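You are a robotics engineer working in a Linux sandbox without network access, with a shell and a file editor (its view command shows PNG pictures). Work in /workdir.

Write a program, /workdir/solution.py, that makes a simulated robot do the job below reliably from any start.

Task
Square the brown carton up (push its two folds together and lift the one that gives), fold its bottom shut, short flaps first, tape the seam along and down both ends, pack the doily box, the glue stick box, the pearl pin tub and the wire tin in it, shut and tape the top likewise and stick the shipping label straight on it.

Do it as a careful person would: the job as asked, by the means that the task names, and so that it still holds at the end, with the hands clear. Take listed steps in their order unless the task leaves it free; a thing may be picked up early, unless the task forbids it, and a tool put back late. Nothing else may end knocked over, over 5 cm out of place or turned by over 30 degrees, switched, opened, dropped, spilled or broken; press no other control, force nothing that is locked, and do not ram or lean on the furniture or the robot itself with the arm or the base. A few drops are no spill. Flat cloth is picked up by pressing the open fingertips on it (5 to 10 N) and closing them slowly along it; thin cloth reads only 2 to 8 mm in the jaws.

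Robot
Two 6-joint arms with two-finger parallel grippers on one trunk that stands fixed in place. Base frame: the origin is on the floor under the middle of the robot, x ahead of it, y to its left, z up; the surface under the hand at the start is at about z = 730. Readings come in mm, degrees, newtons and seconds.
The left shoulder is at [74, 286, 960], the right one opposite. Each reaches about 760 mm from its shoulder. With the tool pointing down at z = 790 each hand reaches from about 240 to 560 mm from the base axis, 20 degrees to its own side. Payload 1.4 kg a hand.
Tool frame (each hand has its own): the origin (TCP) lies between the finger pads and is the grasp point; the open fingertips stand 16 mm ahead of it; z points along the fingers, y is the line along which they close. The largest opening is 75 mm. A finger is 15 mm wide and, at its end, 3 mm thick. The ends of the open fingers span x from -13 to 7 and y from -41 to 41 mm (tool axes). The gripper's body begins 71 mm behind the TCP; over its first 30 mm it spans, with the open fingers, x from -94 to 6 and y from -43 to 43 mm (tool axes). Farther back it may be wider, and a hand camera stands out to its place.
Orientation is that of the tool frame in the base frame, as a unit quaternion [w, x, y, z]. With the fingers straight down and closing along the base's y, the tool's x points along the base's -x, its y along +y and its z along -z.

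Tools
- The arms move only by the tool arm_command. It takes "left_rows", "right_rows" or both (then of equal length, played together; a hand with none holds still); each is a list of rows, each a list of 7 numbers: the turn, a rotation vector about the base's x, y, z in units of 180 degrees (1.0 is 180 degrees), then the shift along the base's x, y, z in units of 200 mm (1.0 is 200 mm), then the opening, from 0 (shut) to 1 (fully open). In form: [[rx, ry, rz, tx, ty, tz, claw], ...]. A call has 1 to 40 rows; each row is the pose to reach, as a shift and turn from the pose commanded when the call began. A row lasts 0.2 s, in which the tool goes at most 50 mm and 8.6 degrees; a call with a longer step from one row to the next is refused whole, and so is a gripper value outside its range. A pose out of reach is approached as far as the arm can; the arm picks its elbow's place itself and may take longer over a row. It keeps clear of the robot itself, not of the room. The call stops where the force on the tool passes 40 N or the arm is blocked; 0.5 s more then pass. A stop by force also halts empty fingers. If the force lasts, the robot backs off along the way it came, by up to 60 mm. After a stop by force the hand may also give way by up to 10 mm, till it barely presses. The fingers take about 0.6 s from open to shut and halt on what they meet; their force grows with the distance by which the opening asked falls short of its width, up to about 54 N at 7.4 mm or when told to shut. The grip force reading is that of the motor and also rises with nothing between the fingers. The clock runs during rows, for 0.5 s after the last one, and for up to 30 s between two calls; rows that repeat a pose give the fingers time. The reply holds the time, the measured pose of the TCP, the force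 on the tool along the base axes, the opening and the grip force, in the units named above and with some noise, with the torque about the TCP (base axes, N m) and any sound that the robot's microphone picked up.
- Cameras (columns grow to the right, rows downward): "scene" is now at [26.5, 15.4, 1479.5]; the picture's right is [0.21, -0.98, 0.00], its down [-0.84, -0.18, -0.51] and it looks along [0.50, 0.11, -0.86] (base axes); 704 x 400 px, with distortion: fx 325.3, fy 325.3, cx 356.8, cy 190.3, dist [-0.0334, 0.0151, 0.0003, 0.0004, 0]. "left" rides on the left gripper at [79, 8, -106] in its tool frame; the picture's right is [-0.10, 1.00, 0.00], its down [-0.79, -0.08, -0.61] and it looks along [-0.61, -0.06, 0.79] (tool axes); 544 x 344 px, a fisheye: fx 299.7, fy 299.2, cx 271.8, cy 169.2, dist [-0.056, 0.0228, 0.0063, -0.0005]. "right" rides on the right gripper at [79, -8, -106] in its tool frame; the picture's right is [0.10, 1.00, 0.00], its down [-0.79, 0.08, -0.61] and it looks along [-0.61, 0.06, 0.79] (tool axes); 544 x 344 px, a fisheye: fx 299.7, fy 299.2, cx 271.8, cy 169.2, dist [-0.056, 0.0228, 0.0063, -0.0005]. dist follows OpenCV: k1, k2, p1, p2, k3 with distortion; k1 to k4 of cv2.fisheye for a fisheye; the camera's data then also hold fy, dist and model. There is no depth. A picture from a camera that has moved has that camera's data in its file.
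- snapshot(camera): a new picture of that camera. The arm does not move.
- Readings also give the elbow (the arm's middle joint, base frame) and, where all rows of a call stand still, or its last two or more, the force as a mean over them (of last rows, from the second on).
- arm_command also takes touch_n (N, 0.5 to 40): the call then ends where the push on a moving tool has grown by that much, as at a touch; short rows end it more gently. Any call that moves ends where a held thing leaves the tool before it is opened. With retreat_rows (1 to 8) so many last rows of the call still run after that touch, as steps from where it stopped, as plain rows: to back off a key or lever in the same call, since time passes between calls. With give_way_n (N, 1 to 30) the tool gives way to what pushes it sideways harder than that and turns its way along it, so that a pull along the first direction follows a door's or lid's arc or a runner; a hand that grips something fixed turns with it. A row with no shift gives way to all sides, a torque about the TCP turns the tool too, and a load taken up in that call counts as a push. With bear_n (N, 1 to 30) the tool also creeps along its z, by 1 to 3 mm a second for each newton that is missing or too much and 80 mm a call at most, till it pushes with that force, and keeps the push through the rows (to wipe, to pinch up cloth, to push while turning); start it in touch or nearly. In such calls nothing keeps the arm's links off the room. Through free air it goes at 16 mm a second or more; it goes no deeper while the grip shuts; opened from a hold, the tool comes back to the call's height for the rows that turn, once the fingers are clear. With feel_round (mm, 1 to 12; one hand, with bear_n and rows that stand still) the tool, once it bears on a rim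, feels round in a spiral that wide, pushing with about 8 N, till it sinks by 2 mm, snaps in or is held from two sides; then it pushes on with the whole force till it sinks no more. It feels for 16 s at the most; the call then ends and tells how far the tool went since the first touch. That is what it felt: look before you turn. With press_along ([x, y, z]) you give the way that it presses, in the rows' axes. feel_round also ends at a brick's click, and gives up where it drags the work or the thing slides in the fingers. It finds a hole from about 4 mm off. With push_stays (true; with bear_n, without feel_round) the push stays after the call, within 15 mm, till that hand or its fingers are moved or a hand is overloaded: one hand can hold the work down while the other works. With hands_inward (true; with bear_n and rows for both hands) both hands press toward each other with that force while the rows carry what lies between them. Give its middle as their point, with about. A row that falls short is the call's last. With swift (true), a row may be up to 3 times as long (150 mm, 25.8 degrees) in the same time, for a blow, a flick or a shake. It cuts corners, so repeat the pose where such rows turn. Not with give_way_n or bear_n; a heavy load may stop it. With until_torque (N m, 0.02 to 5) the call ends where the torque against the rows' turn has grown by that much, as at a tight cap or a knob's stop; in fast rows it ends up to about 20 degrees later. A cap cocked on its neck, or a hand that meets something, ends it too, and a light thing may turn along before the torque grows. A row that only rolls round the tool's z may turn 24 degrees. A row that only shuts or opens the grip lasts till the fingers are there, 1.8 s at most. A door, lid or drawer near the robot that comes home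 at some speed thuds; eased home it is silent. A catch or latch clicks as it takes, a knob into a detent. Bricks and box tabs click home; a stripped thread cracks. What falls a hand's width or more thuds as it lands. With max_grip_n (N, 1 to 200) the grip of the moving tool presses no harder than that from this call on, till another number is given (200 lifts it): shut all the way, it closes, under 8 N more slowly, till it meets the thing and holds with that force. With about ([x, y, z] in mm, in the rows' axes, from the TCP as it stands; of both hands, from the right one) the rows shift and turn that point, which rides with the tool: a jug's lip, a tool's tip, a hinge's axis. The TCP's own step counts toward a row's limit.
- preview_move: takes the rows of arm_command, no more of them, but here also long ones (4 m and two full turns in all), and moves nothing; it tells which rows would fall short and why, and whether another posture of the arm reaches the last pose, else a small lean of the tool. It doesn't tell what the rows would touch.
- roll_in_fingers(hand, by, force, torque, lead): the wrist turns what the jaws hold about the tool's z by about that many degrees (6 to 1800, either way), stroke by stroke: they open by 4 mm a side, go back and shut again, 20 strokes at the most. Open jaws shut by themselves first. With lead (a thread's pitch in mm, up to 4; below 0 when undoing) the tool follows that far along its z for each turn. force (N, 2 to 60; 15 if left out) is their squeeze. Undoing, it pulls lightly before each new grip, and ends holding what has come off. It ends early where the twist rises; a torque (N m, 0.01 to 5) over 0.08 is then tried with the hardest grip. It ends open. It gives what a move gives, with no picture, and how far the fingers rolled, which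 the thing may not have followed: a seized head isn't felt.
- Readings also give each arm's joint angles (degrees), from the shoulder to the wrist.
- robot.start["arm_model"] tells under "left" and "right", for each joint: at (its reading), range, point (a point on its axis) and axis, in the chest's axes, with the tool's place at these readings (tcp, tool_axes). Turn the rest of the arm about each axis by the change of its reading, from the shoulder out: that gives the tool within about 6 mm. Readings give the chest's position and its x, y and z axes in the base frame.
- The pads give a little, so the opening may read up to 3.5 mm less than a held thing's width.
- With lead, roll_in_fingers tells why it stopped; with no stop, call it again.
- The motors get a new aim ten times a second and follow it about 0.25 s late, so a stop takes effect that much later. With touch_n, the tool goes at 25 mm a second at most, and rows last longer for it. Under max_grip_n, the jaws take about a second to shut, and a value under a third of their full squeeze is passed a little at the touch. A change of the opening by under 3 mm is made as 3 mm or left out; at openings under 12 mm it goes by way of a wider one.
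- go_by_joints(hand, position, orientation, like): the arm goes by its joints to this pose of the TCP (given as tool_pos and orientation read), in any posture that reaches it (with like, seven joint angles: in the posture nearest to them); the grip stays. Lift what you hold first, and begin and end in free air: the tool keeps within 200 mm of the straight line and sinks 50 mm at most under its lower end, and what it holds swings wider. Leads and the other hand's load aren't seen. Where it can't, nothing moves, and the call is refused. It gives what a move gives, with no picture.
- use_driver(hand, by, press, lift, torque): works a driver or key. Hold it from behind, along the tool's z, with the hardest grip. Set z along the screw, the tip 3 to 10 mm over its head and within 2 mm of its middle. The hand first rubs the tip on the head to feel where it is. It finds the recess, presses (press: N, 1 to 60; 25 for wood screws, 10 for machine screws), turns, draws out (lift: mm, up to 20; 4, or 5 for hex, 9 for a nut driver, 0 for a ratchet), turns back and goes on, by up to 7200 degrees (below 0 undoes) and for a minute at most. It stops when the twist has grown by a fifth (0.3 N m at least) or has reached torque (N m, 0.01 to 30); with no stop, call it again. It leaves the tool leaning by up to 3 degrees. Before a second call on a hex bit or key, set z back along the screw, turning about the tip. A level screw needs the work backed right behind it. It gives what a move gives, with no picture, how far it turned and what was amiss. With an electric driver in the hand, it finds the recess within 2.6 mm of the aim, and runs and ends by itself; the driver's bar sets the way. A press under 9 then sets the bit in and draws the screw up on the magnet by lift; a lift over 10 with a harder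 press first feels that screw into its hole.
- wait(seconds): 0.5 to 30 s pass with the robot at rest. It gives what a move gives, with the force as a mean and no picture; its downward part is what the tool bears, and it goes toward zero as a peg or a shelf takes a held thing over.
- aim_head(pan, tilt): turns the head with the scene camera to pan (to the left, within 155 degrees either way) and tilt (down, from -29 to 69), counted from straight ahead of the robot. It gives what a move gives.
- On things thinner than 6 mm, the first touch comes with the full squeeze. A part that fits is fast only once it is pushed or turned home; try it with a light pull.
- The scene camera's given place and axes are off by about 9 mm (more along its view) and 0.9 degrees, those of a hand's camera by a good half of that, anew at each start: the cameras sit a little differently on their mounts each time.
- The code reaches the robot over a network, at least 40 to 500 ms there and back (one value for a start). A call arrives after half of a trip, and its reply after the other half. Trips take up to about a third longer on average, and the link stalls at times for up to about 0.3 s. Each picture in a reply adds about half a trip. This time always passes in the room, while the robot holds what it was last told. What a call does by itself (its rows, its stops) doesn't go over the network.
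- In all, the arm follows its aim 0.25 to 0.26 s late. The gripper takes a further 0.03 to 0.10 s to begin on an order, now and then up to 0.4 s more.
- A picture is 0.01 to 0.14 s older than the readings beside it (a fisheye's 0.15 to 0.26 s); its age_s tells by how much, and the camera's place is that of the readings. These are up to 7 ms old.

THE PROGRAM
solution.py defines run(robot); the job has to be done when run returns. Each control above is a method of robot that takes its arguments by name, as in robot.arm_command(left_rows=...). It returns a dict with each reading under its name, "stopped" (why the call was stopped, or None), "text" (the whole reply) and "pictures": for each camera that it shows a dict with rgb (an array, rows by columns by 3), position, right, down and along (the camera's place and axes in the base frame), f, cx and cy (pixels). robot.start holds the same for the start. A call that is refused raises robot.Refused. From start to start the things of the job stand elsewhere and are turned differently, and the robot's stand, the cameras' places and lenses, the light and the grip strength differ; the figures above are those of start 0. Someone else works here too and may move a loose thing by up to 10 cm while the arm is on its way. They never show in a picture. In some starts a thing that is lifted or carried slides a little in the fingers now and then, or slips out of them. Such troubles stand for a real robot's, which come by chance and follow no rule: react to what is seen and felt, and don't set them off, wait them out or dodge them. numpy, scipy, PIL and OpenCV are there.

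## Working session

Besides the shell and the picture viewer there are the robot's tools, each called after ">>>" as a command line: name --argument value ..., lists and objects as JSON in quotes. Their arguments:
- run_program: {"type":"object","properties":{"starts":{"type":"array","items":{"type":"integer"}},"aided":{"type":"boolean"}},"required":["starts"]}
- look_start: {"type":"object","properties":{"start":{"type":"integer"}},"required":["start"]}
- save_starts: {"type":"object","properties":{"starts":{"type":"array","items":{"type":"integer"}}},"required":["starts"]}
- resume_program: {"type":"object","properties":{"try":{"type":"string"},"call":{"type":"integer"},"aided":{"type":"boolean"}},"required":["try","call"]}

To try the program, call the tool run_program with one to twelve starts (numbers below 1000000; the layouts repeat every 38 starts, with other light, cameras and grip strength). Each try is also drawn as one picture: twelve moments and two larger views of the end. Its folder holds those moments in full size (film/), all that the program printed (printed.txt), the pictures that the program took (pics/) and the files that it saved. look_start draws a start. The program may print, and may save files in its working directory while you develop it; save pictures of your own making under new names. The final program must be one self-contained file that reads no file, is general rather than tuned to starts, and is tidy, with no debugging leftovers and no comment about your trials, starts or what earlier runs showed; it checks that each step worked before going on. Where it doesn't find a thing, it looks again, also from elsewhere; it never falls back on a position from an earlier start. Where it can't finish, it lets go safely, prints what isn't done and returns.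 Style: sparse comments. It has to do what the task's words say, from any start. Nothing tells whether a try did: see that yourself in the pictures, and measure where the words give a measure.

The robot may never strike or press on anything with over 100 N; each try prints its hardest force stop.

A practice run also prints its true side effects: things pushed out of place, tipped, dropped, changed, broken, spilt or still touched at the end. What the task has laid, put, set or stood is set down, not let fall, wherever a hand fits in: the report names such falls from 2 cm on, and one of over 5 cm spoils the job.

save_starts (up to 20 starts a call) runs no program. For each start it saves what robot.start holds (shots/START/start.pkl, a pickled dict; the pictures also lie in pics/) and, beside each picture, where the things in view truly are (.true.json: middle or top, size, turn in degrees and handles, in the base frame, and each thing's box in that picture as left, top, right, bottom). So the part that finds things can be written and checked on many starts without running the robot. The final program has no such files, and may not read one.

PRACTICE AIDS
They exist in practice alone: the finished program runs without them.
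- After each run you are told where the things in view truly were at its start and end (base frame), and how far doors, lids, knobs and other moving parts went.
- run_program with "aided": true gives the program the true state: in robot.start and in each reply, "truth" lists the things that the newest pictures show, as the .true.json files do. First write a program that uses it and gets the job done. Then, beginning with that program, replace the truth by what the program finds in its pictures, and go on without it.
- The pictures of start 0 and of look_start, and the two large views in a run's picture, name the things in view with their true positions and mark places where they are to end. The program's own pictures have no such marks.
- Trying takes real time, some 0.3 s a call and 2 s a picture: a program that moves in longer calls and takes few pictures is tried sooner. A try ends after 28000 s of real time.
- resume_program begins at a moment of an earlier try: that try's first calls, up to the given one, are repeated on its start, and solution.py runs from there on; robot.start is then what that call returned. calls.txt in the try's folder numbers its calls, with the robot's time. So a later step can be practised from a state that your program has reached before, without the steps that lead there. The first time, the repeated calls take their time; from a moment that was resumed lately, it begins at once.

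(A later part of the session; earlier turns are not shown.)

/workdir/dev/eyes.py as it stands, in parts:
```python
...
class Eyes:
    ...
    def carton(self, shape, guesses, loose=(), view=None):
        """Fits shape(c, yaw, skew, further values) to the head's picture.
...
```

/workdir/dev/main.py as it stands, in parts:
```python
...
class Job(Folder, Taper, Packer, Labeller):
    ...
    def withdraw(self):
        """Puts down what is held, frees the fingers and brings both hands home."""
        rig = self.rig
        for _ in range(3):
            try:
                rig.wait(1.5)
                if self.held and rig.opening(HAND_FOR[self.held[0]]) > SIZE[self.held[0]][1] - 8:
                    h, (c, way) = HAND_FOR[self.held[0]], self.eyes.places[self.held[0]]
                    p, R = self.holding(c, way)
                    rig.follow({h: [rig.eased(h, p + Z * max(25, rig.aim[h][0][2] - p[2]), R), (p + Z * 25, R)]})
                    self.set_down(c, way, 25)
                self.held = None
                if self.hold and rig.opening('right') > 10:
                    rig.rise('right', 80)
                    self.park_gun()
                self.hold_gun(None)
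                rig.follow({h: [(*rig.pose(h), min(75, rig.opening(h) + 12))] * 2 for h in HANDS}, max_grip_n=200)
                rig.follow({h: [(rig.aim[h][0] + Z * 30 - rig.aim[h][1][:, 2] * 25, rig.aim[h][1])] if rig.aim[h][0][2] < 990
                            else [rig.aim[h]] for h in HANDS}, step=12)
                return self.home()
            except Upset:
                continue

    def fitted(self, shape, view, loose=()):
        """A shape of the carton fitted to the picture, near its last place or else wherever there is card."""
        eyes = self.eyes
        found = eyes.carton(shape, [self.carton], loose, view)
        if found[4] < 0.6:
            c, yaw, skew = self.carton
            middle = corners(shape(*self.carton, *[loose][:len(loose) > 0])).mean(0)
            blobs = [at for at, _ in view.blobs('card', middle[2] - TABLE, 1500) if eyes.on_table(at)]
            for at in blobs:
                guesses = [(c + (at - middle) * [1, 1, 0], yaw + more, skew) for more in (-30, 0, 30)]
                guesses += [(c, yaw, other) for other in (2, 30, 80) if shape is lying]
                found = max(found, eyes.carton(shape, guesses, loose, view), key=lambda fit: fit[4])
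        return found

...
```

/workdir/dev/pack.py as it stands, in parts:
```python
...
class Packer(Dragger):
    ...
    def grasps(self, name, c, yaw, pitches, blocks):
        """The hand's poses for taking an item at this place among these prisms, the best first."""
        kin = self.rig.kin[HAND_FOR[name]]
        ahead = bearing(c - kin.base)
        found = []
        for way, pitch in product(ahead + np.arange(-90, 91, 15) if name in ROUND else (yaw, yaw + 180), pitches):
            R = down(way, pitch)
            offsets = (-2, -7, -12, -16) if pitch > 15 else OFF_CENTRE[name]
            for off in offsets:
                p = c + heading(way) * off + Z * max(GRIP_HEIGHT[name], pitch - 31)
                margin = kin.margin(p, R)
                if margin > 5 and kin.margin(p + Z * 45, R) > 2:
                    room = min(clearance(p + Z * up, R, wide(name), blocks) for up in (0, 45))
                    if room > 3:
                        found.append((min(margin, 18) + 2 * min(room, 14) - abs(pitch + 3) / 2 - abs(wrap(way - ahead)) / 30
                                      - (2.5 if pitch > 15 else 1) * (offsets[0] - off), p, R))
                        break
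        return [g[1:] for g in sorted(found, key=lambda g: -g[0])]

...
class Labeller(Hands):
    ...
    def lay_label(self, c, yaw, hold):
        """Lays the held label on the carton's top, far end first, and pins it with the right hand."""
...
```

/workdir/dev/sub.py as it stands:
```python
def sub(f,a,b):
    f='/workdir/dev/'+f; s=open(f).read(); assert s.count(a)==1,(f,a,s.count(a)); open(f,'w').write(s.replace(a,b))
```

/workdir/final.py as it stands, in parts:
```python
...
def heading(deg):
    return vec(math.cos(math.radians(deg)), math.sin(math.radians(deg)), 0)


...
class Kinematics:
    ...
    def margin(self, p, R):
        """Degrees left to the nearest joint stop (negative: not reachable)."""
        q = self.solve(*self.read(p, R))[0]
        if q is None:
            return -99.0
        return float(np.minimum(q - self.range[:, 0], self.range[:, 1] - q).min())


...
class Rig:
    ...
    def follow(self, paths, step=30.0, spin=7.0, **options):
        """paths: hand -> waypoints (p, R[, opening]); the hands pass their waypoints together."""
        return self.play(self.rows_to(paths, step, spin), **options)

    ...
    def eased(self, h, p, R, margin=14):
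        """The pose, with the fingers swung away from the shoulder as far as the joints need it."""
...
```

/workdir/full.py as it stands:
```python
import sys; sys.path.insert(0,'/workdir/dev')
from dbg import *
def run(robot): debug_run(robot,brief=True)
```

>>> resume_program --try "126_start4004" --call 363 --aided true

```text
start 4004: the program ran to its end; ended at 610 s after 21 calls; force stops 0; side effects: none; picture: runs/127_start4004/film.png
truly, at the start (base frame, mm): brown carton middle [391.0, 30.0, 732.0], turned -103.0 degrees; doily box middle [601.0, 159.0, 746.0], turned 122.0 degrees; brown carton inside top [352.0, 39.0, 803.0], turned -103.0 degrees; glue stick box middle [646.0, 314.0, 741.0], turned 145.0 degrees; pearl pin tub middle [481.0, -271.0, 747.0], turned -106.0 degrees; wire tin middle [466.0, -406.0, 743.0], turned 82.0 degrees; shipping label middle [776.0, 184.0, 805.0], turned -132.0 degrees; teal tape gun middle [216.0, -301.0, 759.0], turned -22.0 degrees; brown carton right top flap middle [427.0, -153.0, 734.0], turned to -0.0 degrees (shut 90.0, open 0.0); brown carton right wall middle [351.0, -136.0, 734.0], turned to 2.0 degrees (shut 90.0, open 0.0); brown carton back top flap middle [437.0, -125.0, 741.0], turned to 0.0 degrees (shut 90.0, open 0.0); brown carton right bottom flap middle [276.0, -117.0, 734.0], turned to -0.0 degrees (shut 90.0, open 0.0)
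truly, at the end (base frame, mm): brown carton middle [413.0, 44.0, 777.0], turned -46.0 degrees; doily box middle [545.0, 168.0, 746.0], turned 165.0 degrees; brown carton inside top [362.0, -6.0, 738.0], turned -46.0 degrees; glue stick box middle [382.0, 34.0, 748.0], turned 138.0 degrees; pearl pin tub middle [408.0, -484.0, 747.0], turned 129.0 degrees; wire tin middle [504.0, -469.0, 743.0], turned 90.0 degrees; shipping label middle [776.0, 184.0, 805.0], turned -132.0 degrees; brown carton front top flap middle [413.0, 44.0, 859.0], turned to 0.8 degrees (shut 90.0, open 0.0); brown carton front bottom flap middle [387.0, 19.0, 732.0], turned to 90.2 degrees (shut 90.0, open 0.0); label feeder middle [795.0, 166.0, 767.0], turned -132.0 degrees; brown carton left bottom flap middle [319.0, 40.0, 736.0], turned to 89.8 degrees (shut 90.0, open 0.0); brown carton right bottom flap middle [409.0, -57.0, 736.0], turned to 89.8 degrees (shut 90.0, open 0.0); brown carton right wall middle [435.0, -81.0, 777.0], turned to 87.3 degrees (shut 90.0, open 0.0); brown carton left wall middle [293.0, 64.0, 777.0], turned to 87.3 degrees (shut 90.0, open 0.0); brown carton right top flap middle [435.0, -81.0, 855.0], turned to -0.0 degrees (shut 90.0, open 0.0); brown carton left top flap middle [293.0, 64.0, 855.0], turned to 0.0 degrees (shut 90.0, open 0.0)
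truly, parts that move: brown carton right top flap turns from 90 (shut) to 0 (open) degrees: -0 at the start, -0 to -0 on the way, -0 at the end; brown carton right wall turns from 90 (shut) to 0 (open) degrees: 2 at the start, 2 to 135 on the way, 87.3 at the end; brown carton back top flap turns from 90 (shut) to 0 (open) degrees: 0 at the start, -1.9 to 3 on the way, 0.3 at the end; brown carton right bottom flap turns from 90 (shut) to 0 (open) degrees: -0 at the start, -0 to 159.4 on the way, 89.8 at the end; brown carton left bottom flap turns from 90 (shut) to 0 (open) degrees: 0 at the start, -4.9 to 96.7 on the way, 89.8 at the end; brown carton back wall turns from 90 (shut) to 0 (open) degrees: 178 at the start, 45 to 178 on the way, 92.7 at the end; brown carton back bottom flap turns from 90 (shut) to 0 (open) degrees: 0 at the start, -1.2 to 90.3 on the way, 90.1 at the end; brown carton front bottom flap turns from 90 (shut) to 0 (open) degrees: 0 at the start, 0 to 90.4 on the way, 90.2 at the end
(0, 0, 0) [564.1 160.7 805.3] [14.3 73.   0.  28.1 68.9 87.6  4.9] [558.5 172.6 165.4] [16630.2    76.1 16718.4] 17131.676 [-18.2   4.2  -2.5]
(0, 0, -6) [566.7 159.9 802.9] [14.3 73.2  0.  28.2 68.  87.7  4.9] [556.8 173.  165.2] [17282.6    68.7 17633.6] 17727.736 [ 3.5 -0.8 -0.3]
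(0, 0, -12) [567.  159.2 796.3] [14.4 73.2  0.  29.6 66.6 87.7  4.9] [554.8 173.  165.2] [18519.4   117.7 19040.2] 18929.066 [ 4.2 -1.1 -0.2]
(-10, 0, 0) [557.5 160.5 808.7] [14.5 67.2  0.  38.7 63.5 87.7  5. ] [546.5 173.9 165.2] [16002.3   140.7 16700.3] 16267.62 [ 4.1 -1.   0.1]
(-20, 0, 0) [548.2 159.5 808.3] [14.8 63.3  0.  46.5 59.6 87.7  5.3] [543.7 174.1 165.2] [15923.4   274.5 16215.2] 16249.194 [ 3.9 -0.5  0. ]
(-40, 0, 0) [527.7 158.7 808.7] [15.5 56.5  0.  59.4 53.4 87.7  6. ] [541.6 174.9 165.2] [14138.7   285.7 14436.8] 14409.24 [ 3.1 -0.9 -0.3]
(0, 0, 0) [568.2 159.5 810.3] [14.3 72.2  0.  28.5 68.1 87.7  5. ] [571.  170.2 165.4] [15259.5    14.4 15276.1] 17865.875 [-5.2  1.   0.1]
```

```bash
cd /workdir/dev; python3 - <<'E'
from sub import sub
sub('pack.py','''                if margin > 5 and kin.margin(p + Z * 45, R) > 2:
''','''                spare = heading(ahead) * (12 if pitch < 50 else 0)  # a stretched arm isn't where it reads
                if margin > 5 and kin.margin(p + Z * 45 + spare, R) > 2:
''')
sub('main.py','''                rig.follow({h: [(rig.aim[h][0] + Z * 30 - rig.aim[h][1][:, 2] * 25, rig.aim[h][1])] if rig.aim[h][0][2] < 990
                            else [rig.aim[h]] for h in HANDS}, step=12)
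''','''                rig.follow({h: [rig.eased(h, p + (Z * 30 - R[:, 2] * 25) * share, R, 6) if p[2] < 990 else (p, R) for share in (0.3, 1)]
                            for h in HANDS for p, R in [rig.aim[h]]}, step=12)
''')
sub('main.py','''            c, yaw, skew = self.carton
            self.lay_label(c, yaw + np.clip(skew - 90, -6, 6) / 2, hold)
''','''            self.lay_label(self.carton[0], self.carton[1] - 2, hold)
''')
E
grep -h "^== done" /workdir/runs/12[346]_*/log.txt | sed 's/.*| shipping//' | tr '\n' ';'; cp /workdir/full.py /workdir/solution.py; cat job.py tape.py
```

```text
 -4,-21,96 y-87 t0; -8,-21,96 y-85 t0; -0,-20,96 y-90 t0; -3,-20,96 y-86 t0; -4,-22,96 y-88 t0; -4,-23,95 y-85 t0; -3,-19,96 y-87 t0; -3,-22,96 y-86 t0; -2,-19,96 y-87 t0; -3,-20,96 y-88 t0; -6,-22,96 y-87 t0;from eyes import *

SIDE = {'left': -1, 'right': 1}
SQUARING = vec(380, -20, TABLE), -88.0
# Where the carton stands for its bottom, halfway through its turn, for packing and for its top.
BENCH, HALFWAY, PACKING, FINISH = (vec(x, y, TABLE) for x, y in ((405, -56), (436, -30), (355, 0), (436, -52)))
YAW = -45.0
DRAG_JAWS = 24


def fold_poses(c, yaw, gap):
    """Fingertips at the flat carton's two folds."""
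    u = heading(yaw)
    return {'left': (c - u * (LENGTH / 2 + 11 + gap), down(yaw + 90, 0, -35)),
            'right': (c + u * (LENGTH / 2 + WIDTH + 11 + gap), down(yaw + 90, 0, 30))}


def clamp_poses(middle, yaw, swing, gap):
    """Fingertips on the end walls: the hands' poses and the tips' places."""
    u = heading(yaw)
    T = turn(u, swing)
    R = {'left': T @ turn(u, -50) @ down(yaw + 90, 0, -30), 'right': T @ down(yaw, -8)}
    tip = {h: middle + u * SIDE[h] * (LENGTH / 2 + BOARD + gap) for h in HANDS}
    return {h: (tip[h] - R[h] @ corner, R[h], tip[h]) for h, corner in (('left', vec(0, -3, 16)), ('right', vec(7, 0, 16)))}


def under(poses, height):
    """Prisms under those parts of the hands that come lower than this."""
    balls = hand_balls(10)
    return np.array([(x, y, 0, 2 * r, 2 * r, r, 99) for p, R, *_ in poses
                     for (x, y, z), r in zip(p + balls[:, :3] @ R.T, balls[:, 3]) if z - r < TABLE + height + 8]).reshape(-1, 7)


def squaring_zone(c, yaw, height):
    return np.vstack([prisms(FLAT, c, yaw), under([(p + Z * 16, R) for p, R in fold_poses(c, yaw, 24).values()], height)])


def turning_zone():
    v = heading(YAW + 90)
    return np.vstack([prisms(FOOT, c, YAW) for c in (BENCH, HALFWAY + v * 5, HALFWAY - v * 40, PACKING, FINISH)])


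class Hands:
    def __init__(self, rig, eyes):
        self.rig, self.eyes, self.home = rig, eyes, rig.home

    def press(self, h, p, R, force, at=None):
        return self.rig.kin[h].pressing(p, R, force, at)

    def touch_down(self, h, depth=45):
        """Lowers a hand until it touches; returns the TCP's place there."""
        p, R = self.rig.aim[h]
        self.rig.feel(h, [(p - Z * depth, R)], 6, 30, 4)
        return self.rig.pose(h)[0]

    def bear(self, h, force):
        """Raises or lowers a hand that rests on something till it presses about so hard; returns by how much."""
        total = 0.0
        for _ in range(6):
            self.rig.wait(0.5)
            step = float(np.clip((self.rig.force(h)[2] - force) / 3.5, -3, 4))
            if abs(step) < 0.8:
                break
            self.rig.shift(h, Z * step)
            total += step
        return total

    def arrive(self, goals, above=55):
        self.rig.follow({h: [(*self.rig.eased(h, p + Z * above, R), jaws), (p + Z * 25, R), (p, R)]
                         for h, (p, R, jaws) in goals.items()})


class Dragger(Hands):
    def fits(self, h, poses, jaws, blocks):
        """How well a hand can take these poses among these prisms; not at all if below 0."""
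        margin = min(self.rig.kin[h].margin(*pose) for pose in poses) - 4
        if margin < 0:
            return margin
        room = min(clearance(*pose, jaws, blocks) for pose in poses) - 3
        return room if room < 0 else min(margin, 14) + 2 * min(room, 12)

    def drag_plan(self, name, top, good, blocks):
        """The shortest way to draw a thing, with fingertips on this point of it, to a place for which good(c, yaw) holds."""
        eyes = self.eyes
        c, yaw = eyes.places[name]
        body = footprint(prisms(eyes.lies[name], c, yaw), 30)
        tight = min(gaps(body, blocks).min(), 10) - 3
        inside = room_in(eyes.extent)

        def fit(h, R, way):
            return self.fits(h, [(top + by - R[:, 2] * 16, R) for by in way], DRAG_JAWS, blocks)

        postures = [(abs(pitch) + 2 * abs(roll) + abs(way) / 4 + np.linalg.norm(top - self.rig.kin[h].base) / 10, h,
                     down(bearing(top - self.rig.kin[h].base) + way, pitch, roll))
                    for h, way, pitch, roll in product(HANDS, range(-90, 91, 30), (-20, 0, 20, 35, 50, 60), (-25, 0, 25))]
        postures = [(h, R) for _, h, R in sorted(postures, key=lambda k: k[0]) if fit(h, R, (0 * Z, Z * 30)) >= 0]
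        for far, way in product(range(60, 341, 40), range(0, 360, 20)):
            path = np.outer(np.linspace(0, far, far // 30 + 1), heading(way))
            if (inside[cells(top + path[-1])] > 45 and gaps(body + path[:, None], blocks).min() > tight
                    and good(c + path[-1], yaw) and good(c + path[-1] * (1 - 25 / far), yaw)):
                for h, R in postures:
                    if fit(h, R, path[::-1]) >= 0:
                        return h, R, top, path[-1]
        return None

    def drag(self, name, h, R, top, by):
        rig = self.rig
        p = top - R[:, 2] * 16
        rig.follow({h: [(*rig.eased(h, p + Z * 200, R), 75), rig.eased(h, p + Z * 80, R, 4)]}, step=40, spin=8)
        c = self.eyes.places[name][0]
        p = p + self.eyes.confirm(h, name, 0.4)[0] - c
        rig.move(h, p + Z * 28, R, DRAG_JAWS)
        rig.shift(h, rig.lag(h) * [1, 1, 0])
        p = self.touch_down(h)
        rig.move(h, *self.press(h, p, R, -Z * 10))
        p[2] += self.bear(h, 10)
        pull = unit(by) * 5
        rig.follow({h: [self.press(h, p + by * t, R, pull * share - Z * 10) for t, share in ((0, 1), (0.5, 1), (1, 1), (1, 0))]}, step=10)
        rig.move(h, rig.pose(h)[0] + Z * 10, R)
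        rig.rise(h, 90)


class Folder(Hands):
    snagged = half_shut = False

    def slide_flat(self, c, yaw, goal, goal_yaw):
        rig = self.rig
        R = {h: down((yaw + goal_yaw) / 4 + 45, 0, SIDE[h] * 20) for h in HANDS}
        along = {'left': -45, 'right': 185}
        u, v = axes(yaw)
        across = {h: float(np.clip((300 - (c + u * along[h])[0]) / v[0], 10, 90)) for h in HANDS}

        def spot(h, t):
            u, v = axes(yaw + (goal_yaw - yaw) * t)
            return c + (goal - c) * t + u * along[h] + v * across[h]

        rig.follow({h: [(*rig.eased(h, spot(h, 0) + Z * 150, R[h]), 0), (spot(h, 0) + Z * 48, R[h])] for h in HANDS}, step=40)
        self.eyes.expect(lying, c, yaw, 2, 20)
        z = {h: self.touch_down(h)[2] - TABLE for h in HANDS}
        paths = {h: [] for h in HANDS}
        for t in [0, 0, *np.linspace(0, 1, 14), 1]:
            for h in HANDS:
                way = spot(h, 1) - spot(h, 0)
                drag = 2.5 * min(1, t * 4) * way / max(15, np.linalg.norm(way))
                paths[h].append(self.press(h, spot(h, t) + Z * z[h], R[h], drag - Z * 5))
        rig.follow(paths)
        rig.follow({h: [(rig.pose(h)[0] + Z * dz, R[h]) for dz in (0, 30)] for h in HANDS})

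    def square_up(self, c, yaw):
        """Pushes the folds together, and the one that rises over till the carton stays square."""
        rig = self.rig
        u = heading(yaw)
        R = {h: pose[1] for h, pose in fold_poses(c, yaw, 0).items()}
        jaws = {'left': 0, 'right': 10}

        def beside(h, gap, up):
            return fold_poses(c, yaw, gap)[h][0] + Z * up

        rig.follow({h: [(*rig.eased(h, beside(h, 24, 110), R[h]), jaws[h]), (beside(h, 24, 38), R[h])] for h in HANDS}, step=40)
        self.eyes.expect(lying, c, yaw, 2)
        z = {h: self.touch_down(h)[2] - TABLE for h in HANDS}
        way = ((26, 3, 0, 0), (24, 3, 0, 0), (4, 3, 0, 0), (0, 1, 2, 0), (0, 0, 4, 1.5), (0, 0, 7, 2.5), (0, 0, 9, 2.5))
        rig.follow({h: [self.press(h, beside(h, gap, z[h] + up), R[h], -u * SIDE[h] * push - Z * weight)
                        for gap, up, push, weight in way] for h in HANDS}, step=6)
        a, b = (rig.pose(h)[0] for h in HANDS)
        hinge = b - WIDTH * tilted(u, Z, 2)

        def arc(plan):
            push = [f * tilted(u, Z, 0.6 * (t - 2)) for t, f in plan]
            rig.follow({'left': [self.press('left', a, R['left'], u * np.dot(f, u) - Z * 2.5) for f in push],
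                        'right': [self.press('right', hinge + WIDTH * tilted(u, Z, t), R['right'], -f)
                                  for (t, _), f in zip(plan, push)]})

        arc([(2, 13), (3, 16), (5, 17), (8, 17), (12, 17), (16, 16), (20, 15), (25, 14), (30, 12), (35, 11), (40, 10)])
        if np.dot(rig.pose('right')[0] - rig.pose('left')[0] - (b - a), u) > -15:
            raise Upset("the carton's fold didn't rise")
        arc([(t, np.interp(t, (40, 60, 90), (10, 7, 5))) for t in range(45, 91, 5)])
        hinge += u * np.dot(rig.pose('left')[0] - a, u) + Z * self.bear('right', 6)
        a = rig.pose('left')[0]
        rig.follow({'left': [(a - u * back + Z * up, R['left']) for back, up in ((12, 8), (35, 80), (170, 200))]})
        rig.follow({'right': [self.press('right', hinge + WIDTH * tilted(u, Z, t), R['right'], -Z * 3) for t in range(94, 135, 4)]})
        rig.wait(1)
        rig.follow({'right': [(hinge + WIDTH * tilted(u, Z, t) + 4 * tilted(u, Z, t - 90), R['right']) for t in range(130, 79, -5)]})
        rig.shift('right', Z * 60 + u * 30)

    def stand_up(self, c, yaw, level, goal, check):
        """Lifts the lying carton by its near upper flap and stands it on its far end, with the upper hinges at this level."""
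        rig = self.rig
        start = c + heading(yaw + 90) * (level - HEIGHT / 2)
        end = goal - heading(YAW + 90) * (WIDTH / 2 + BOARD)

        def hold(tilt, slack=0, lift=0, back=0):
            u, v = axes(np.interp(tilt, (30, 85), (yaw, YAW)))
            edge = start + (end - start) * np.interp(tilt, (28, 65), (0, 1)) + Z * lift
            T = turn(u, -tilt)
            p = edge + T @ (-v * (level + 41) + Z * (WIDTH + 1.5 * BOARD) - u * 15)
            z = -T @ tilted(-v, Z, slack)
            R = frame(tilted(z, u, 24 if level == TALL else 44), np.cross(u, z))
            return p - R[:, 2] * back, R

        p, R = hold(0, 30, 0, 75)
        rig.follow({'left': [(p + Z * 60, R, 75), (p, R)]})
        check()
        rig.move('left', *hold(0, 30))
        rig.follow({'left': [(*hold(30 * k, 30 - 30 * k), 75 - 75 * k) for k in np.linspace(0, 1, 9)]}, max_grip_n=30)
        rig.grip('left', 0, 30)
        rig.follow({'left': [hold(t, 0, np.interp(t, (30, 35, 60, 90), (15, 25, 40, 50))) for t in range(30, 91, 5)]},
                   step=20, spin=5, carrying=True)
        self.touch_down('left', 70)
        rig.grip('left', 50)
        rig.shift('left', Z * 55 - heading(YAW) * 30)

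    def fold(self, h, hinge, inward, posture, last, holder, long=False, twist=0.0):
        """Pushes a flap round its hinge with a fingertip; posture(tip, deg) gives the hand's pose for that."""
        rig = self.rig
        lag = 0.0
        held, was = rig.aim[holder], rig.pose(holder)[0]
        for stage in ((-15, -5, 3, 10, 16, 22, 28), (35, 45), (*range(55, last, 12), last)):
            paths = {h: [], holder: []}
            for deg in stage:
                if long:
                    tip = inward * 49 * math.sin(math.radians(deg)) + Z * np.interp(deg, (25, 45, 60, 90), (48, 37, 27, 1))
                else:
                    tip = np.interp(deg, (0, 65, 120), (52, 51, 48)) * tilted(Z, inward, deg)
                strength = np.interp(deg, (-5, 25, 60), (0, 9, 8) if long else (0, 6, 5))
                force = strength * tilted(inward, -Z, min(deg + (0 if long else 15), 90))
                p, R, jaws = posture(hinge + tip - 2 * tilted(inward, -Z, deg), deg)
                paths[h].append((*self.press(h, p + inward * lag * np.interp(deg, (45, 90), (1, 0.3)), R, force), jaws))
                turned = turn(Z, np.interp(deg, (3, 22), (0, twist))) @ held[1]
                paths[holder].append(self.press(holder, held[0], turned, -force * [1, 1, 0], p))
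            rig.follow(paths, step=12)
            lag += np.dot(p - rig.pose(h)[0] + rig.pose(holder)[0] - was, inward)
            trace('fold', h, long, deg, round(lag), rig.pose(holder)[0] - was, rig.force(h))
            if deg < last and lag > 27:
                self.snagged = True
                raise Upset("a flap doesn't give way")

    def crease_right(self, c, yaw, skew, level):
        """Creases the right short flap against its wall, so that it stays down by itself, and takes hold of the near long one."""
        rig = self.rig
        u, v = axes(yaw)
        short = {h: c + Z * (level - BOARD) + u * SIDE[h] * (LENGTH + BOARD) / 2 for h in HANDS}
        R, across = down(yaw + 90, 25, 6), down(yaw, 15)

        def astride_end(inward, up, jaws):
            return short['right'] - u * inward + Z * up - R[:, 2] * 16 - R[:, 1] * jaws / 2, R, jaws

        first = {'right': astride_end(-28, 46, 70), 'left': (short['left'] + 45 * tilted(Z, -u, 6), down(yaw + skew, 20, -6), 70)}
        rig.follow({h: [(*rig.eased(h, p + Z * 70, turned), jaws)] for h, (p, turned, jaws) in first.items()}, step=40)
        self.eyes.expect(lambda *at: upright(*at, level, OPEN), c, yaw, skew)
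        self.arrive({h: first[h] for h in HANDS if h == 'left' or not self.snagged})
        rig.grip('left', 0)
        if self.snagged:  # long flaps that lean inward bar the short one's way
            tips = [c + u * 70 + v * aside + Z * (level + up) for aside, up in ((0, 115), (0, 44), (88, 40), (-88, 40), (0, 44), (0, 115))]
            rig.follow({'right': [(*rig.eased('right', tip - R[:, 2] * 16, R, 6), 0) for tip in tips]}, step=20)
            self.arrive({'right': first['right']}, 70)
        self.fold('right', short['right'], -u, lambda tip, deg: (tip - R[:, 2] * 16 + u * 38, R, 70), 110, 'left', twist=90 - skew)
        rig.follow({'right': [astride_end(36, -32, 50), astride_end(26, -38, 34), astride_end(16, -38, 18)]}, step=6, max_grip_n=200)
        rig.wait(1.5)
        rig.follow({'right': [astride_end(*k) for k in ((26, -38, 36), (38, -28, 56), (44, -8, 70), (44, 25, 70), (30, 95, 70))]}, step=14)
        self.arrive({'right': (c + Z * (level + 45) - v * (WIDTH + BOARD) / 2 + u * 62, across, 70)})
        rig.grip('right', 0)
        rig.grip('left', 40)
        rig.rise('left', 55)

    def shut(self, c, yaw, skew, level):
        """Folds the four upper flaps, whose long hinges are at this level, short flaps first."""
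        rig = self.rig
        u, v = axes(yaw)
        short = c + Z * (level - BOARD) - u * (LENGTH + BOARD) / 2
        if not self.half_shut:
            self.crease_right(c, yaw, skew, level)

        # The left hand straddles the far long flap: one finger folds the short flap, the other will back the carton.
        def astride_side(tip, deg):
            R = down(yaw, np.interp(deg, (30, 80), (35, 12)))
            return tip - R[:, 2] * 16 - R[:, 0] * np.interp(deg, (30, 80), (-8, 4)) + v * 50, R, 62

        self.arrive({'left': astride_side(short - u * 25 + Z * 48, 0)})
        self.fold('left', short, u, astride_side, 92, 'right')
        rig.grip('right', 40)
< truncated lines 282-304 >
... rig.follow({'left': [(p, held), (p + Z * 25, down(yaw, 20)), (p + Z * 55, down(yaw, 35)),
                             (far + Z * 105 + v * 10, down(yaw, 45), 62),
                             closed(far + v * 38 + Z * 90, 0), closed(far + v * 34 + Z * 48, 0)]}, step=20)
        self.fold('left', far, -v, closed, 90, 'right', long=True)
        rig.wait(2)
        self.half_shut = self.snagged = False
        rig.follow({'left': [closed(far - v * back + Z * up, 0) for back, up in ((40, 25), (20, 55), (-10, 120))],
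                    'right': [corner(near + v * back + Z * up, 0) for back, up in ((40, 25), (20, 55), (-10, 120))]}, step=14)

    def carry(self, way, check):
        """Clamps the end walls between both hands and leads them along a way of (middle, yaw, swing)."""
        rig = self.rig

        def clamp(at, gap=0.0, push=0.0, up=0.0):
            poses = clamp_poses(at[0] + Z * up, *at[1:], gap)
            return {h: (*self.press(h, p, R, -heading(at[1]) * SIDE[h] * push, tip), 0) for h, (p, R, tip) in poses.items()}

        def go(*poses, **options):
            rig.follow({h: [p[h] for p in poses] for h in HANDS}, **options)

        def clear(at, up):
            return {h: (*rig.eased(h, *pose[:2]), pose[2]) for h, pose in clamp(at, 26, 0, up).items()}

        first, last = way[0], way[-1]
        go(clear(first, 170), step=40)
        check()
        go(clear(first, 70), clamp(first, 18), step=35)
        go(clamp(first, 0, 2.5), clamp(first, 0, 9), step=6)
        go(*(clamp(at, 0, 9) for at in way), step=12, spin=5)
        go(clamp(last, 0, 4), clamp(last), clamp(last, 20), step=8)
        go(clear(last, 70), clear(last, 170), step=35)

    def slide(self, c, yaw, goal, height, check):
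        """Pushes the carton over the table, clamped at this height."""
        def swing(at):
            return np.interp(at[0], (300, 400), (12, 35))

        way = [(c + (goal - c) * t + Z * height, yaw + (YAW - yaw) * t) for t in np.linspace(0, 1, 9)]
        self.carry([(at, way_yaw, swing(at)) for at, way_yaw in way], check)

    def tip(self, c, yaw, check):
        """A quarter turn away from the robot: most of it in the air, the rest over the carton's lower edge."""
        # The axis lies nearer than the centre of mass, so that the weight helps.
        nearer, before = 42, 105
        after, v = WIDTH / 2 + BOARD + nearer, heading(YAW + 90)
        reach, goal = math.hypot(before, after), HALFWAY - v * 20
        start, end = c - heading(yaw + 90) * nearer, goal - v * after * 0.4
        way = [(start + (end - start) * t + Z * np.interp(t, (0, 0.1, 0.5), (before, before + 25, reach + 8)),
                yaw + (YAW - yaw) * t, 70 - 64 * t) for t in np.linspace(0, 1, 11)]
        way += [(goal - v * after * back + Z * up, YAW, 6)
                for back, up in ((0.33, 0.94 * reach), (0.16, 0.85 * reach), (0, after + 4), (0, after - 5))]
        self.carry(way, check)
from job import *

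# In the gun's frame, whose origin is its middle at the handle's height.
ROLLER, ROLL, GUN_CENTRE = vec(140.5, -49.5, 0), vec(36.5, 10, 0), vec(20, -5, 0)
TAPING_GRIP = vec(-50, -17, 2), down(180, -20)
FLIPPING_GRIP, FLIPPED_GRIP = (vec(-105, 17, 1), down(0, 40)), (vec(-105, -17, 1), down(180, -25))
FLIPPING = vec(420, -430, 1040)
HANDLE, GUN_WEIGHT = 29.0, 4.3


def gun_grip(gun, grip):
    """The right hand's pose on the gun, which lies at this place."""
    T = turn(Z, gun[1])
    return gun[0] + Z * HANDLE + T @ grip[0], T @ grip[1]


def seam_share(view, c, yaw, level):
    """How much of the seam shows tape."""
    right, _, area = view.inside('tape', c + block(0, 0, 190, 20, level + 2, level + 2) @ turn(Z, yaw).T)
    return right / area


def leg_share(view, c, yaw, level, side):
    """How much of the lane down an end wall has a stronger colour than the card beside it."""
    def warmth(*across):
        pts = [[(side * (LENGTH / 2 + BOARD), y, level - depth) for y in across] for depth in range(8, 34, 3)]
        px = view.cam.project(c + np.array(pts) @ turn(Z, yaw).T)
        return np.median(map_coordinates(view.cam.warmth, px.T[::-1], order=1), 0)

    return np.mean(warmth(*range(-12, 13, 3)) > 1.12 * np.median(warmth(*range(-60, -39, 3))))


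class Taper(Dragger):
    hold = None  # the tool's pose in the gun's frame while the gun is in the hand

    def gun_fits(self, gun, grip, blocks, lie=GUN, heights=(0, 70)):
        p, R = gun_grip(gun, grip)
        return self.fits('right', [(p + Z * up, R) for up in heights], 55, np.vstack([blocks, prisms(lie, *gun)[1:]]))

    def gun_grips(self, gun, lie, blocks):
        """The grips by which the gun can be lifted from this place, the best first."""
        if footprint(prisms(lie, *gun))[:, 0].min() < 168:
            return []
        across = -17 if lie == GUN else 17
        grips = [(self.gun_fits(gun, (vec(x, across, 1), down(way, pitch)), blocks, lie), abs(x) / 2 + abs(pitch - usual) / 3,
                  vec(x, across, 1), down(way, pitch))
                 for x, (way, usual), pitch in product((-60, -80, -100), ((0, 25), (180, -20)), (-20, -5, 10, 25, 40, 55))]
        return [g[2:] for g in sorted(grips, key=lambda g: g[1] - g[0]) if g[0] >= 0]

    def parking(self, near, grips):
        """A place near this one where the gun can be laid down with one of these grips and taken for taping; and that grip."""
        eyes = self.eyes
        fixed = eyes.blocks(GUN, CARTON, FLAT, *SIZE)
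        avoid = np.vstack([turning_zone(), fixed])
        items = [footprint(prisms(name, *eyes.places[name])) for name in SIZE if name in eyes.places]
        inside = room_in(eyes.extent)
        spots = []
        for way, x, y in product((64, 72, 56), range(300, 661, 20), range(-600, -219, 20)):
            roll = vec(x, y, TABLE)
            park = roll - turn(Z, way) @ ROLL, way
            body = prisms(GUN, *park)
            if inside[cells(roll)] > 48 and gaps(footprint(body), avoid).min() > 14:
                spots.append((np.linalg.norm(roll - near[0] - turn(Z, near[1]) @ ROLL) + abs(way - 64) * 2
                              + 70 * sum(gaps(p, body).min() < 18 for p in items), park))
        parks = [park for _, park in sorted(spots, key=lambda s: s[0])
                 if min(self.rig.kin['right'].margin(p + Z * up, R) for p, R in [gun_grip(park, TAPING_GRIP)] for up in (0, 80, 150)) > 7]
        lie = eyes.lies[GUN]
        if lie != GUN:
            parks = [park for park in parks
                     if self.gun_fits(park, FLIPPING_GRIP, fixed, lie) > 6 and self.gun_fits(park, FLIPPED_GRIP, fixed) > 6]
        for grip, park in product(grips, parks):
            if self.gun_fits(park, grip, fixed, lie, (0, 80, 150)) > 3:
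                return park, grip
        raise Stuck('there is no room to turn the tape gun round')

    def take_gun(self, grip):
        rig, eyes = self.rig, self.eyes
        p, R = gun_grip(eyes.places[GUN], grip)
        high = 150 if gaps(np.linspace(rig.aim['right'][0], p + Z * 150, 9), eyes.blocks(GUN)).min() > 90 else 240
        rig.follow({'right': [(*rig.eased('right', p + Z * high, R, 6), 70), (p + Z * 55, R)]}, step=45, spin=8)
        c, yaw = gun = eyes.confirm('right', GUN)
        p, R = gun_grip(gun, grip)
        if not rig.feel('right', [(p + rig.lag('right') * [1, 1, 0], R, 55)], 15, 8):
            rig.settle('right', p, step=4, touch_n=15)
        if rig.pose('right')[0][2] > p[2] + 8:
            raise Upset("the hand met something over the gun's handle")
        rig.grip('right', 0)
        if not 12 < rig.opening('right') < 30:
            raise Upset("the gun's handle isn't in the fingers")
        p, R = rig.pose('right')
        T = turn(Z, bearing(R[:, 1]) - bearing(grip[1][:, 1]))
        at = T.T @ (p - c - Z * HANDLE)
        self.hold_gun((vec(at[0], grip[0][1], at[2]), T.T @ R))
        rig.move('right', p + Z * 70, R, step=15, carrying=True)

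    def hold_gun(self, grip):
        self.hold = grip
        self.rig.kin['right'].load = (GUN_WEIGHT, grip[1].T @ (GUN_CENTRE - grip[0])) if grip else (0.0, 0 * Z)

    def carry_gun(self, gun):
        """Brings the gun over a place, high enough for what stands on the way."""
        rig = self.rig
        start, goal = rig.aim['right'], gun_grip(gun, self.hold)
        body = (footprint(prisms(self.eyes.lies[GUN], Z * TABLE, 0), 40) - Z * (TABLE + HANDLE) - self.hold[0]) @ self.hold[1]
        for up in (70, 130, 190, 250):
            ends = [(p * [1, 1, 0] + Z * (goal[0][2] + up), R) for p, R in (start, goal)]
            way = [rig.kin['right'].between(*ends, t) for t in np.linspace(0, 1, 12)]
            if min(gaps(p + body @ R.T, self.eyes.blocks(GUN)).min() for p, R in way) > 12:
                break
        rig.follow({'right': [rig.eased('right', *end, 3) for end in ends]}, carrying=True)

    def flip_gun(self, yaw):
        """Lets the upturned gun swing down between the loosened fingers, and brings it up on their other side."""
        rig = self.rig
        out = bearing(FLIPPING - rig.kin['right'].base)
        rig.follow({'right': [(rig.aim['right'][0] + Z * 70, down(yaw - 15, 35)), (FLIPPING, down(out, 25))]}, carrying=True)
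        for force in (36, 24, 15, 9):
            rig.grip('right', 0, force)
            rig.wait(0.8)
        rig.move('right', FLIPPING, down(out, 73), spin=4)
        rig.wait(1)
        rig.grip('right', 0)
        if rig.opening('right') < 12:
            raise Upset('the gun has slipped out')
        self.hold_gun((self.hold[0] * [1, -1, 1], FLIPPED_GRIP[1]))
        self.eyes.lies[GUN] = GUN
        swing = ((0, 55, -10), (0.15, 40, -35), (0.3, 28, -60), (0.5, 15, -95), (0.7, 0, -130), (1, -25, -170))
        rig.follow({'right': [(FLIPPING + Z * up, down(out + (yaw - 180 - out) * t, pitch)) for t, pitch, up in swing]},
                   spin=5, carrying=True)

    def lay_gun(self, gun):
        rig = self.rig
        p, R = gun_grip(gun, self.hold)
        rig.follow({'right': [(p + Z * 70, R), (p + Z * 46, R), (p + Z * 22, R)]}, step=22, carrying=True)
        rig.feel('right', [(p + rig.lag('right') * [1, 1, 0], R)], 15, 8)
        self.hold_gun(None)
        self.eyes.places[GUN] = gun
        rig.move('right', *rig.pose('right'))
        rig.grip('right', 55)
        rig.rise('right', 90, step=20)

    def tape(self, c, yaw, level, flaps):
        """Runs the gun up the right wall, along the seam and down the left wall, while the left hand holds the carton."""
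        rig = self.rig
        u, v = axes(yaw)
        top = c + Z * (level + BOARD / 2)
        end = LENGTH / 2 + BOARD + 13
        low, offset = -55 if level == TALL else -45, 0.0

        def gun(along, up, tilt, force=0 * Z):
            x = -tilted(Z, -u, tilt)
            G = np.column_stack([x, cross(-v, x), -v])
            at = top + u * (along + np.interp(along, (-end, end), (0.4, 1)) * offset) + Z * up
            return self.press('right', at + G @ (self.hold[0] - ROLLER), G @ self.hold[1], force, at)

        def roller():
            p, R = rig.pose('right')
            return turn(Z, -yaw) @ (p + R @ self.hold[1].T @ (ROLLER - self.hold[0]) - top)

        def across(up, force=0 * Z, slant=0, aside=0):
            R, tip = turn(u, -slant) @ down(yaw, 42), top - u * 65 + v * aside + Z * up
            return *self.press('left', tip - R[:, 2] * 16 - R[:, 0] * 7, R, force, tip), 56 + slant

        def beside(up, force=0 * Z):
            R, tip = down(yaw, 44, -35), top - u * 55 + v * 58 + Z * up
            return *self.press('left', tip - R[:, 2] * 16, R, force, tip), 0

        def draw(holder, *way):
            rig.follow({'right': [gun(*w) for w in way],
                        'left': [holder(rest, -Z * 14 - 0.8 * u * np.dot(w[3], u)) for w in way]}, step=7, carrying=True)

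        rig.shift('right', Z * 70, carrying=True)
        rig.follow({'left': [across(130)]}, step=40)
        self.eyes.expect(lambda *at: upright(*at, level, flaps), c, yaw, 90)
        # The far finger sweeps in from the side, so that it catches its flap however far that has sprung back.
        rig.follow({'left': [across(up, slant=15, aside=aside) for up, aside in ((90, 22), (58, 22), (58, 0))]}, step=20)
        rig.follow({'left': [across(up, -Z * f, slant) for up, f, slant in ((35, 2, 6), (15, 10, 0), (9, 14, 0))]}, step=8)
        rest, rig.heard = 9 + self.bear('left', 20), ''
        rig.follow({'right': [gun(end + 70, 60, -5), gun(end + 35, low, -10)]}, carrying=True)
        draw(across, (end + 12, low, -10, 0 * Z), (end, low, -10, -u * 6))
        offset = np.clip(roller()[0] + 5 - end, -14, 8)  # the wall tells where the roller truly is
        trace('wall', roller(), rig.force('right') @ u)
        draw(across, (end, -15, -10, -u * 6), (end, -5, -8, -u * 2), (end - 2, 8, -3, 0 * Z), (end - 10, 18, 3, 0 * Z))
        for inward in (30, 46):
            draw(across, (end - inward + 8, 18, 6, 0 * Z), (end - inward, 18, 8, 0 * Z), (end - inward - 2, 13, 10, -Z * 6))
            trace('top', roller(), rig.force('right'))
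            if roller()[2] > 3:
                break
        draw(across, (15, 13, 10, -Z * 6))
        if 'rip' not in rig.heard:
            raise Upset("the tape doesn't unwind")
        p, R = across(50)[:2]
        rig.follow({'left': [across(0), across(25), (p - u * 30 + v * 30, R), beside(45)]}, step=14)
        rig.follow({'left': [beside(12), beside(7, -Z * 14)]}, step=8)
        rest = 7 + self.bear('left', 16)
        draw(beside, (-50, 13, 22, -Z * 6), (-85, 13, 32, -Z * 6))
        low += (sunk := np.clip(roller()[2] - 11, -8, 8))
        draw(beside, (-96, 13, 36, -Z * 5), (-106, 13, 41, -Z * 4), (-end - 3, 12, 46, 0 * Z), (-end - 12, -2, 51, 0 * Z),
             (-end - 8, sunk - 21, 55, 0 * Z))
        draw(beside, (-end, sunk - 21, 55, u * 5))
        draw(beside, (-end, low, 55, u * 5))
        trace('left wall', roller(), rig.force('right') @ u, sunk)
        # Tilting the gun back brings its blade onto the tape.
        for tilt in (48, 42, 36, 30):
            draw(beside, (-end, low, tilt, u * 4))
        draw(beside, (-end - 25, low, 30, 0 * Z))
        rig.follow({'left': [beside(0), beside(40), rig.eased('left', beside(70)[0] + v * 70 - u * 20, beside(70)[1])]})
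        self.home('left')
        rig.follow({'right': [gun(-end - 25, 40, 20), gun(0, 70, 10), gun(200, 70, 0)]}, carrying=True)

    def taped(self, c, yaw, level):
        """The shares of the seam and of the lanes down the left and the right wall that show tape."""
        shares = [seam_share(self.eyes.look(), c, yaw, level)]
        for h, along, across, way in (('left', -188, 0, 0), ('right', 170, -40, 140)):
            p = c + turn(Z, yaw) @ vec(along, across, level + 35)
            self.rig.follow({h: [(*self.rig.eased(h, p + Z * up, down(yaw + way, 15)), 75) for up in (60, 0)]}, step=45, spin=8)
            shares.append(leg_share(self.eyes.view(h), c, yaw, level, SIDE[h]))
            self.home(h)
        return shares
```

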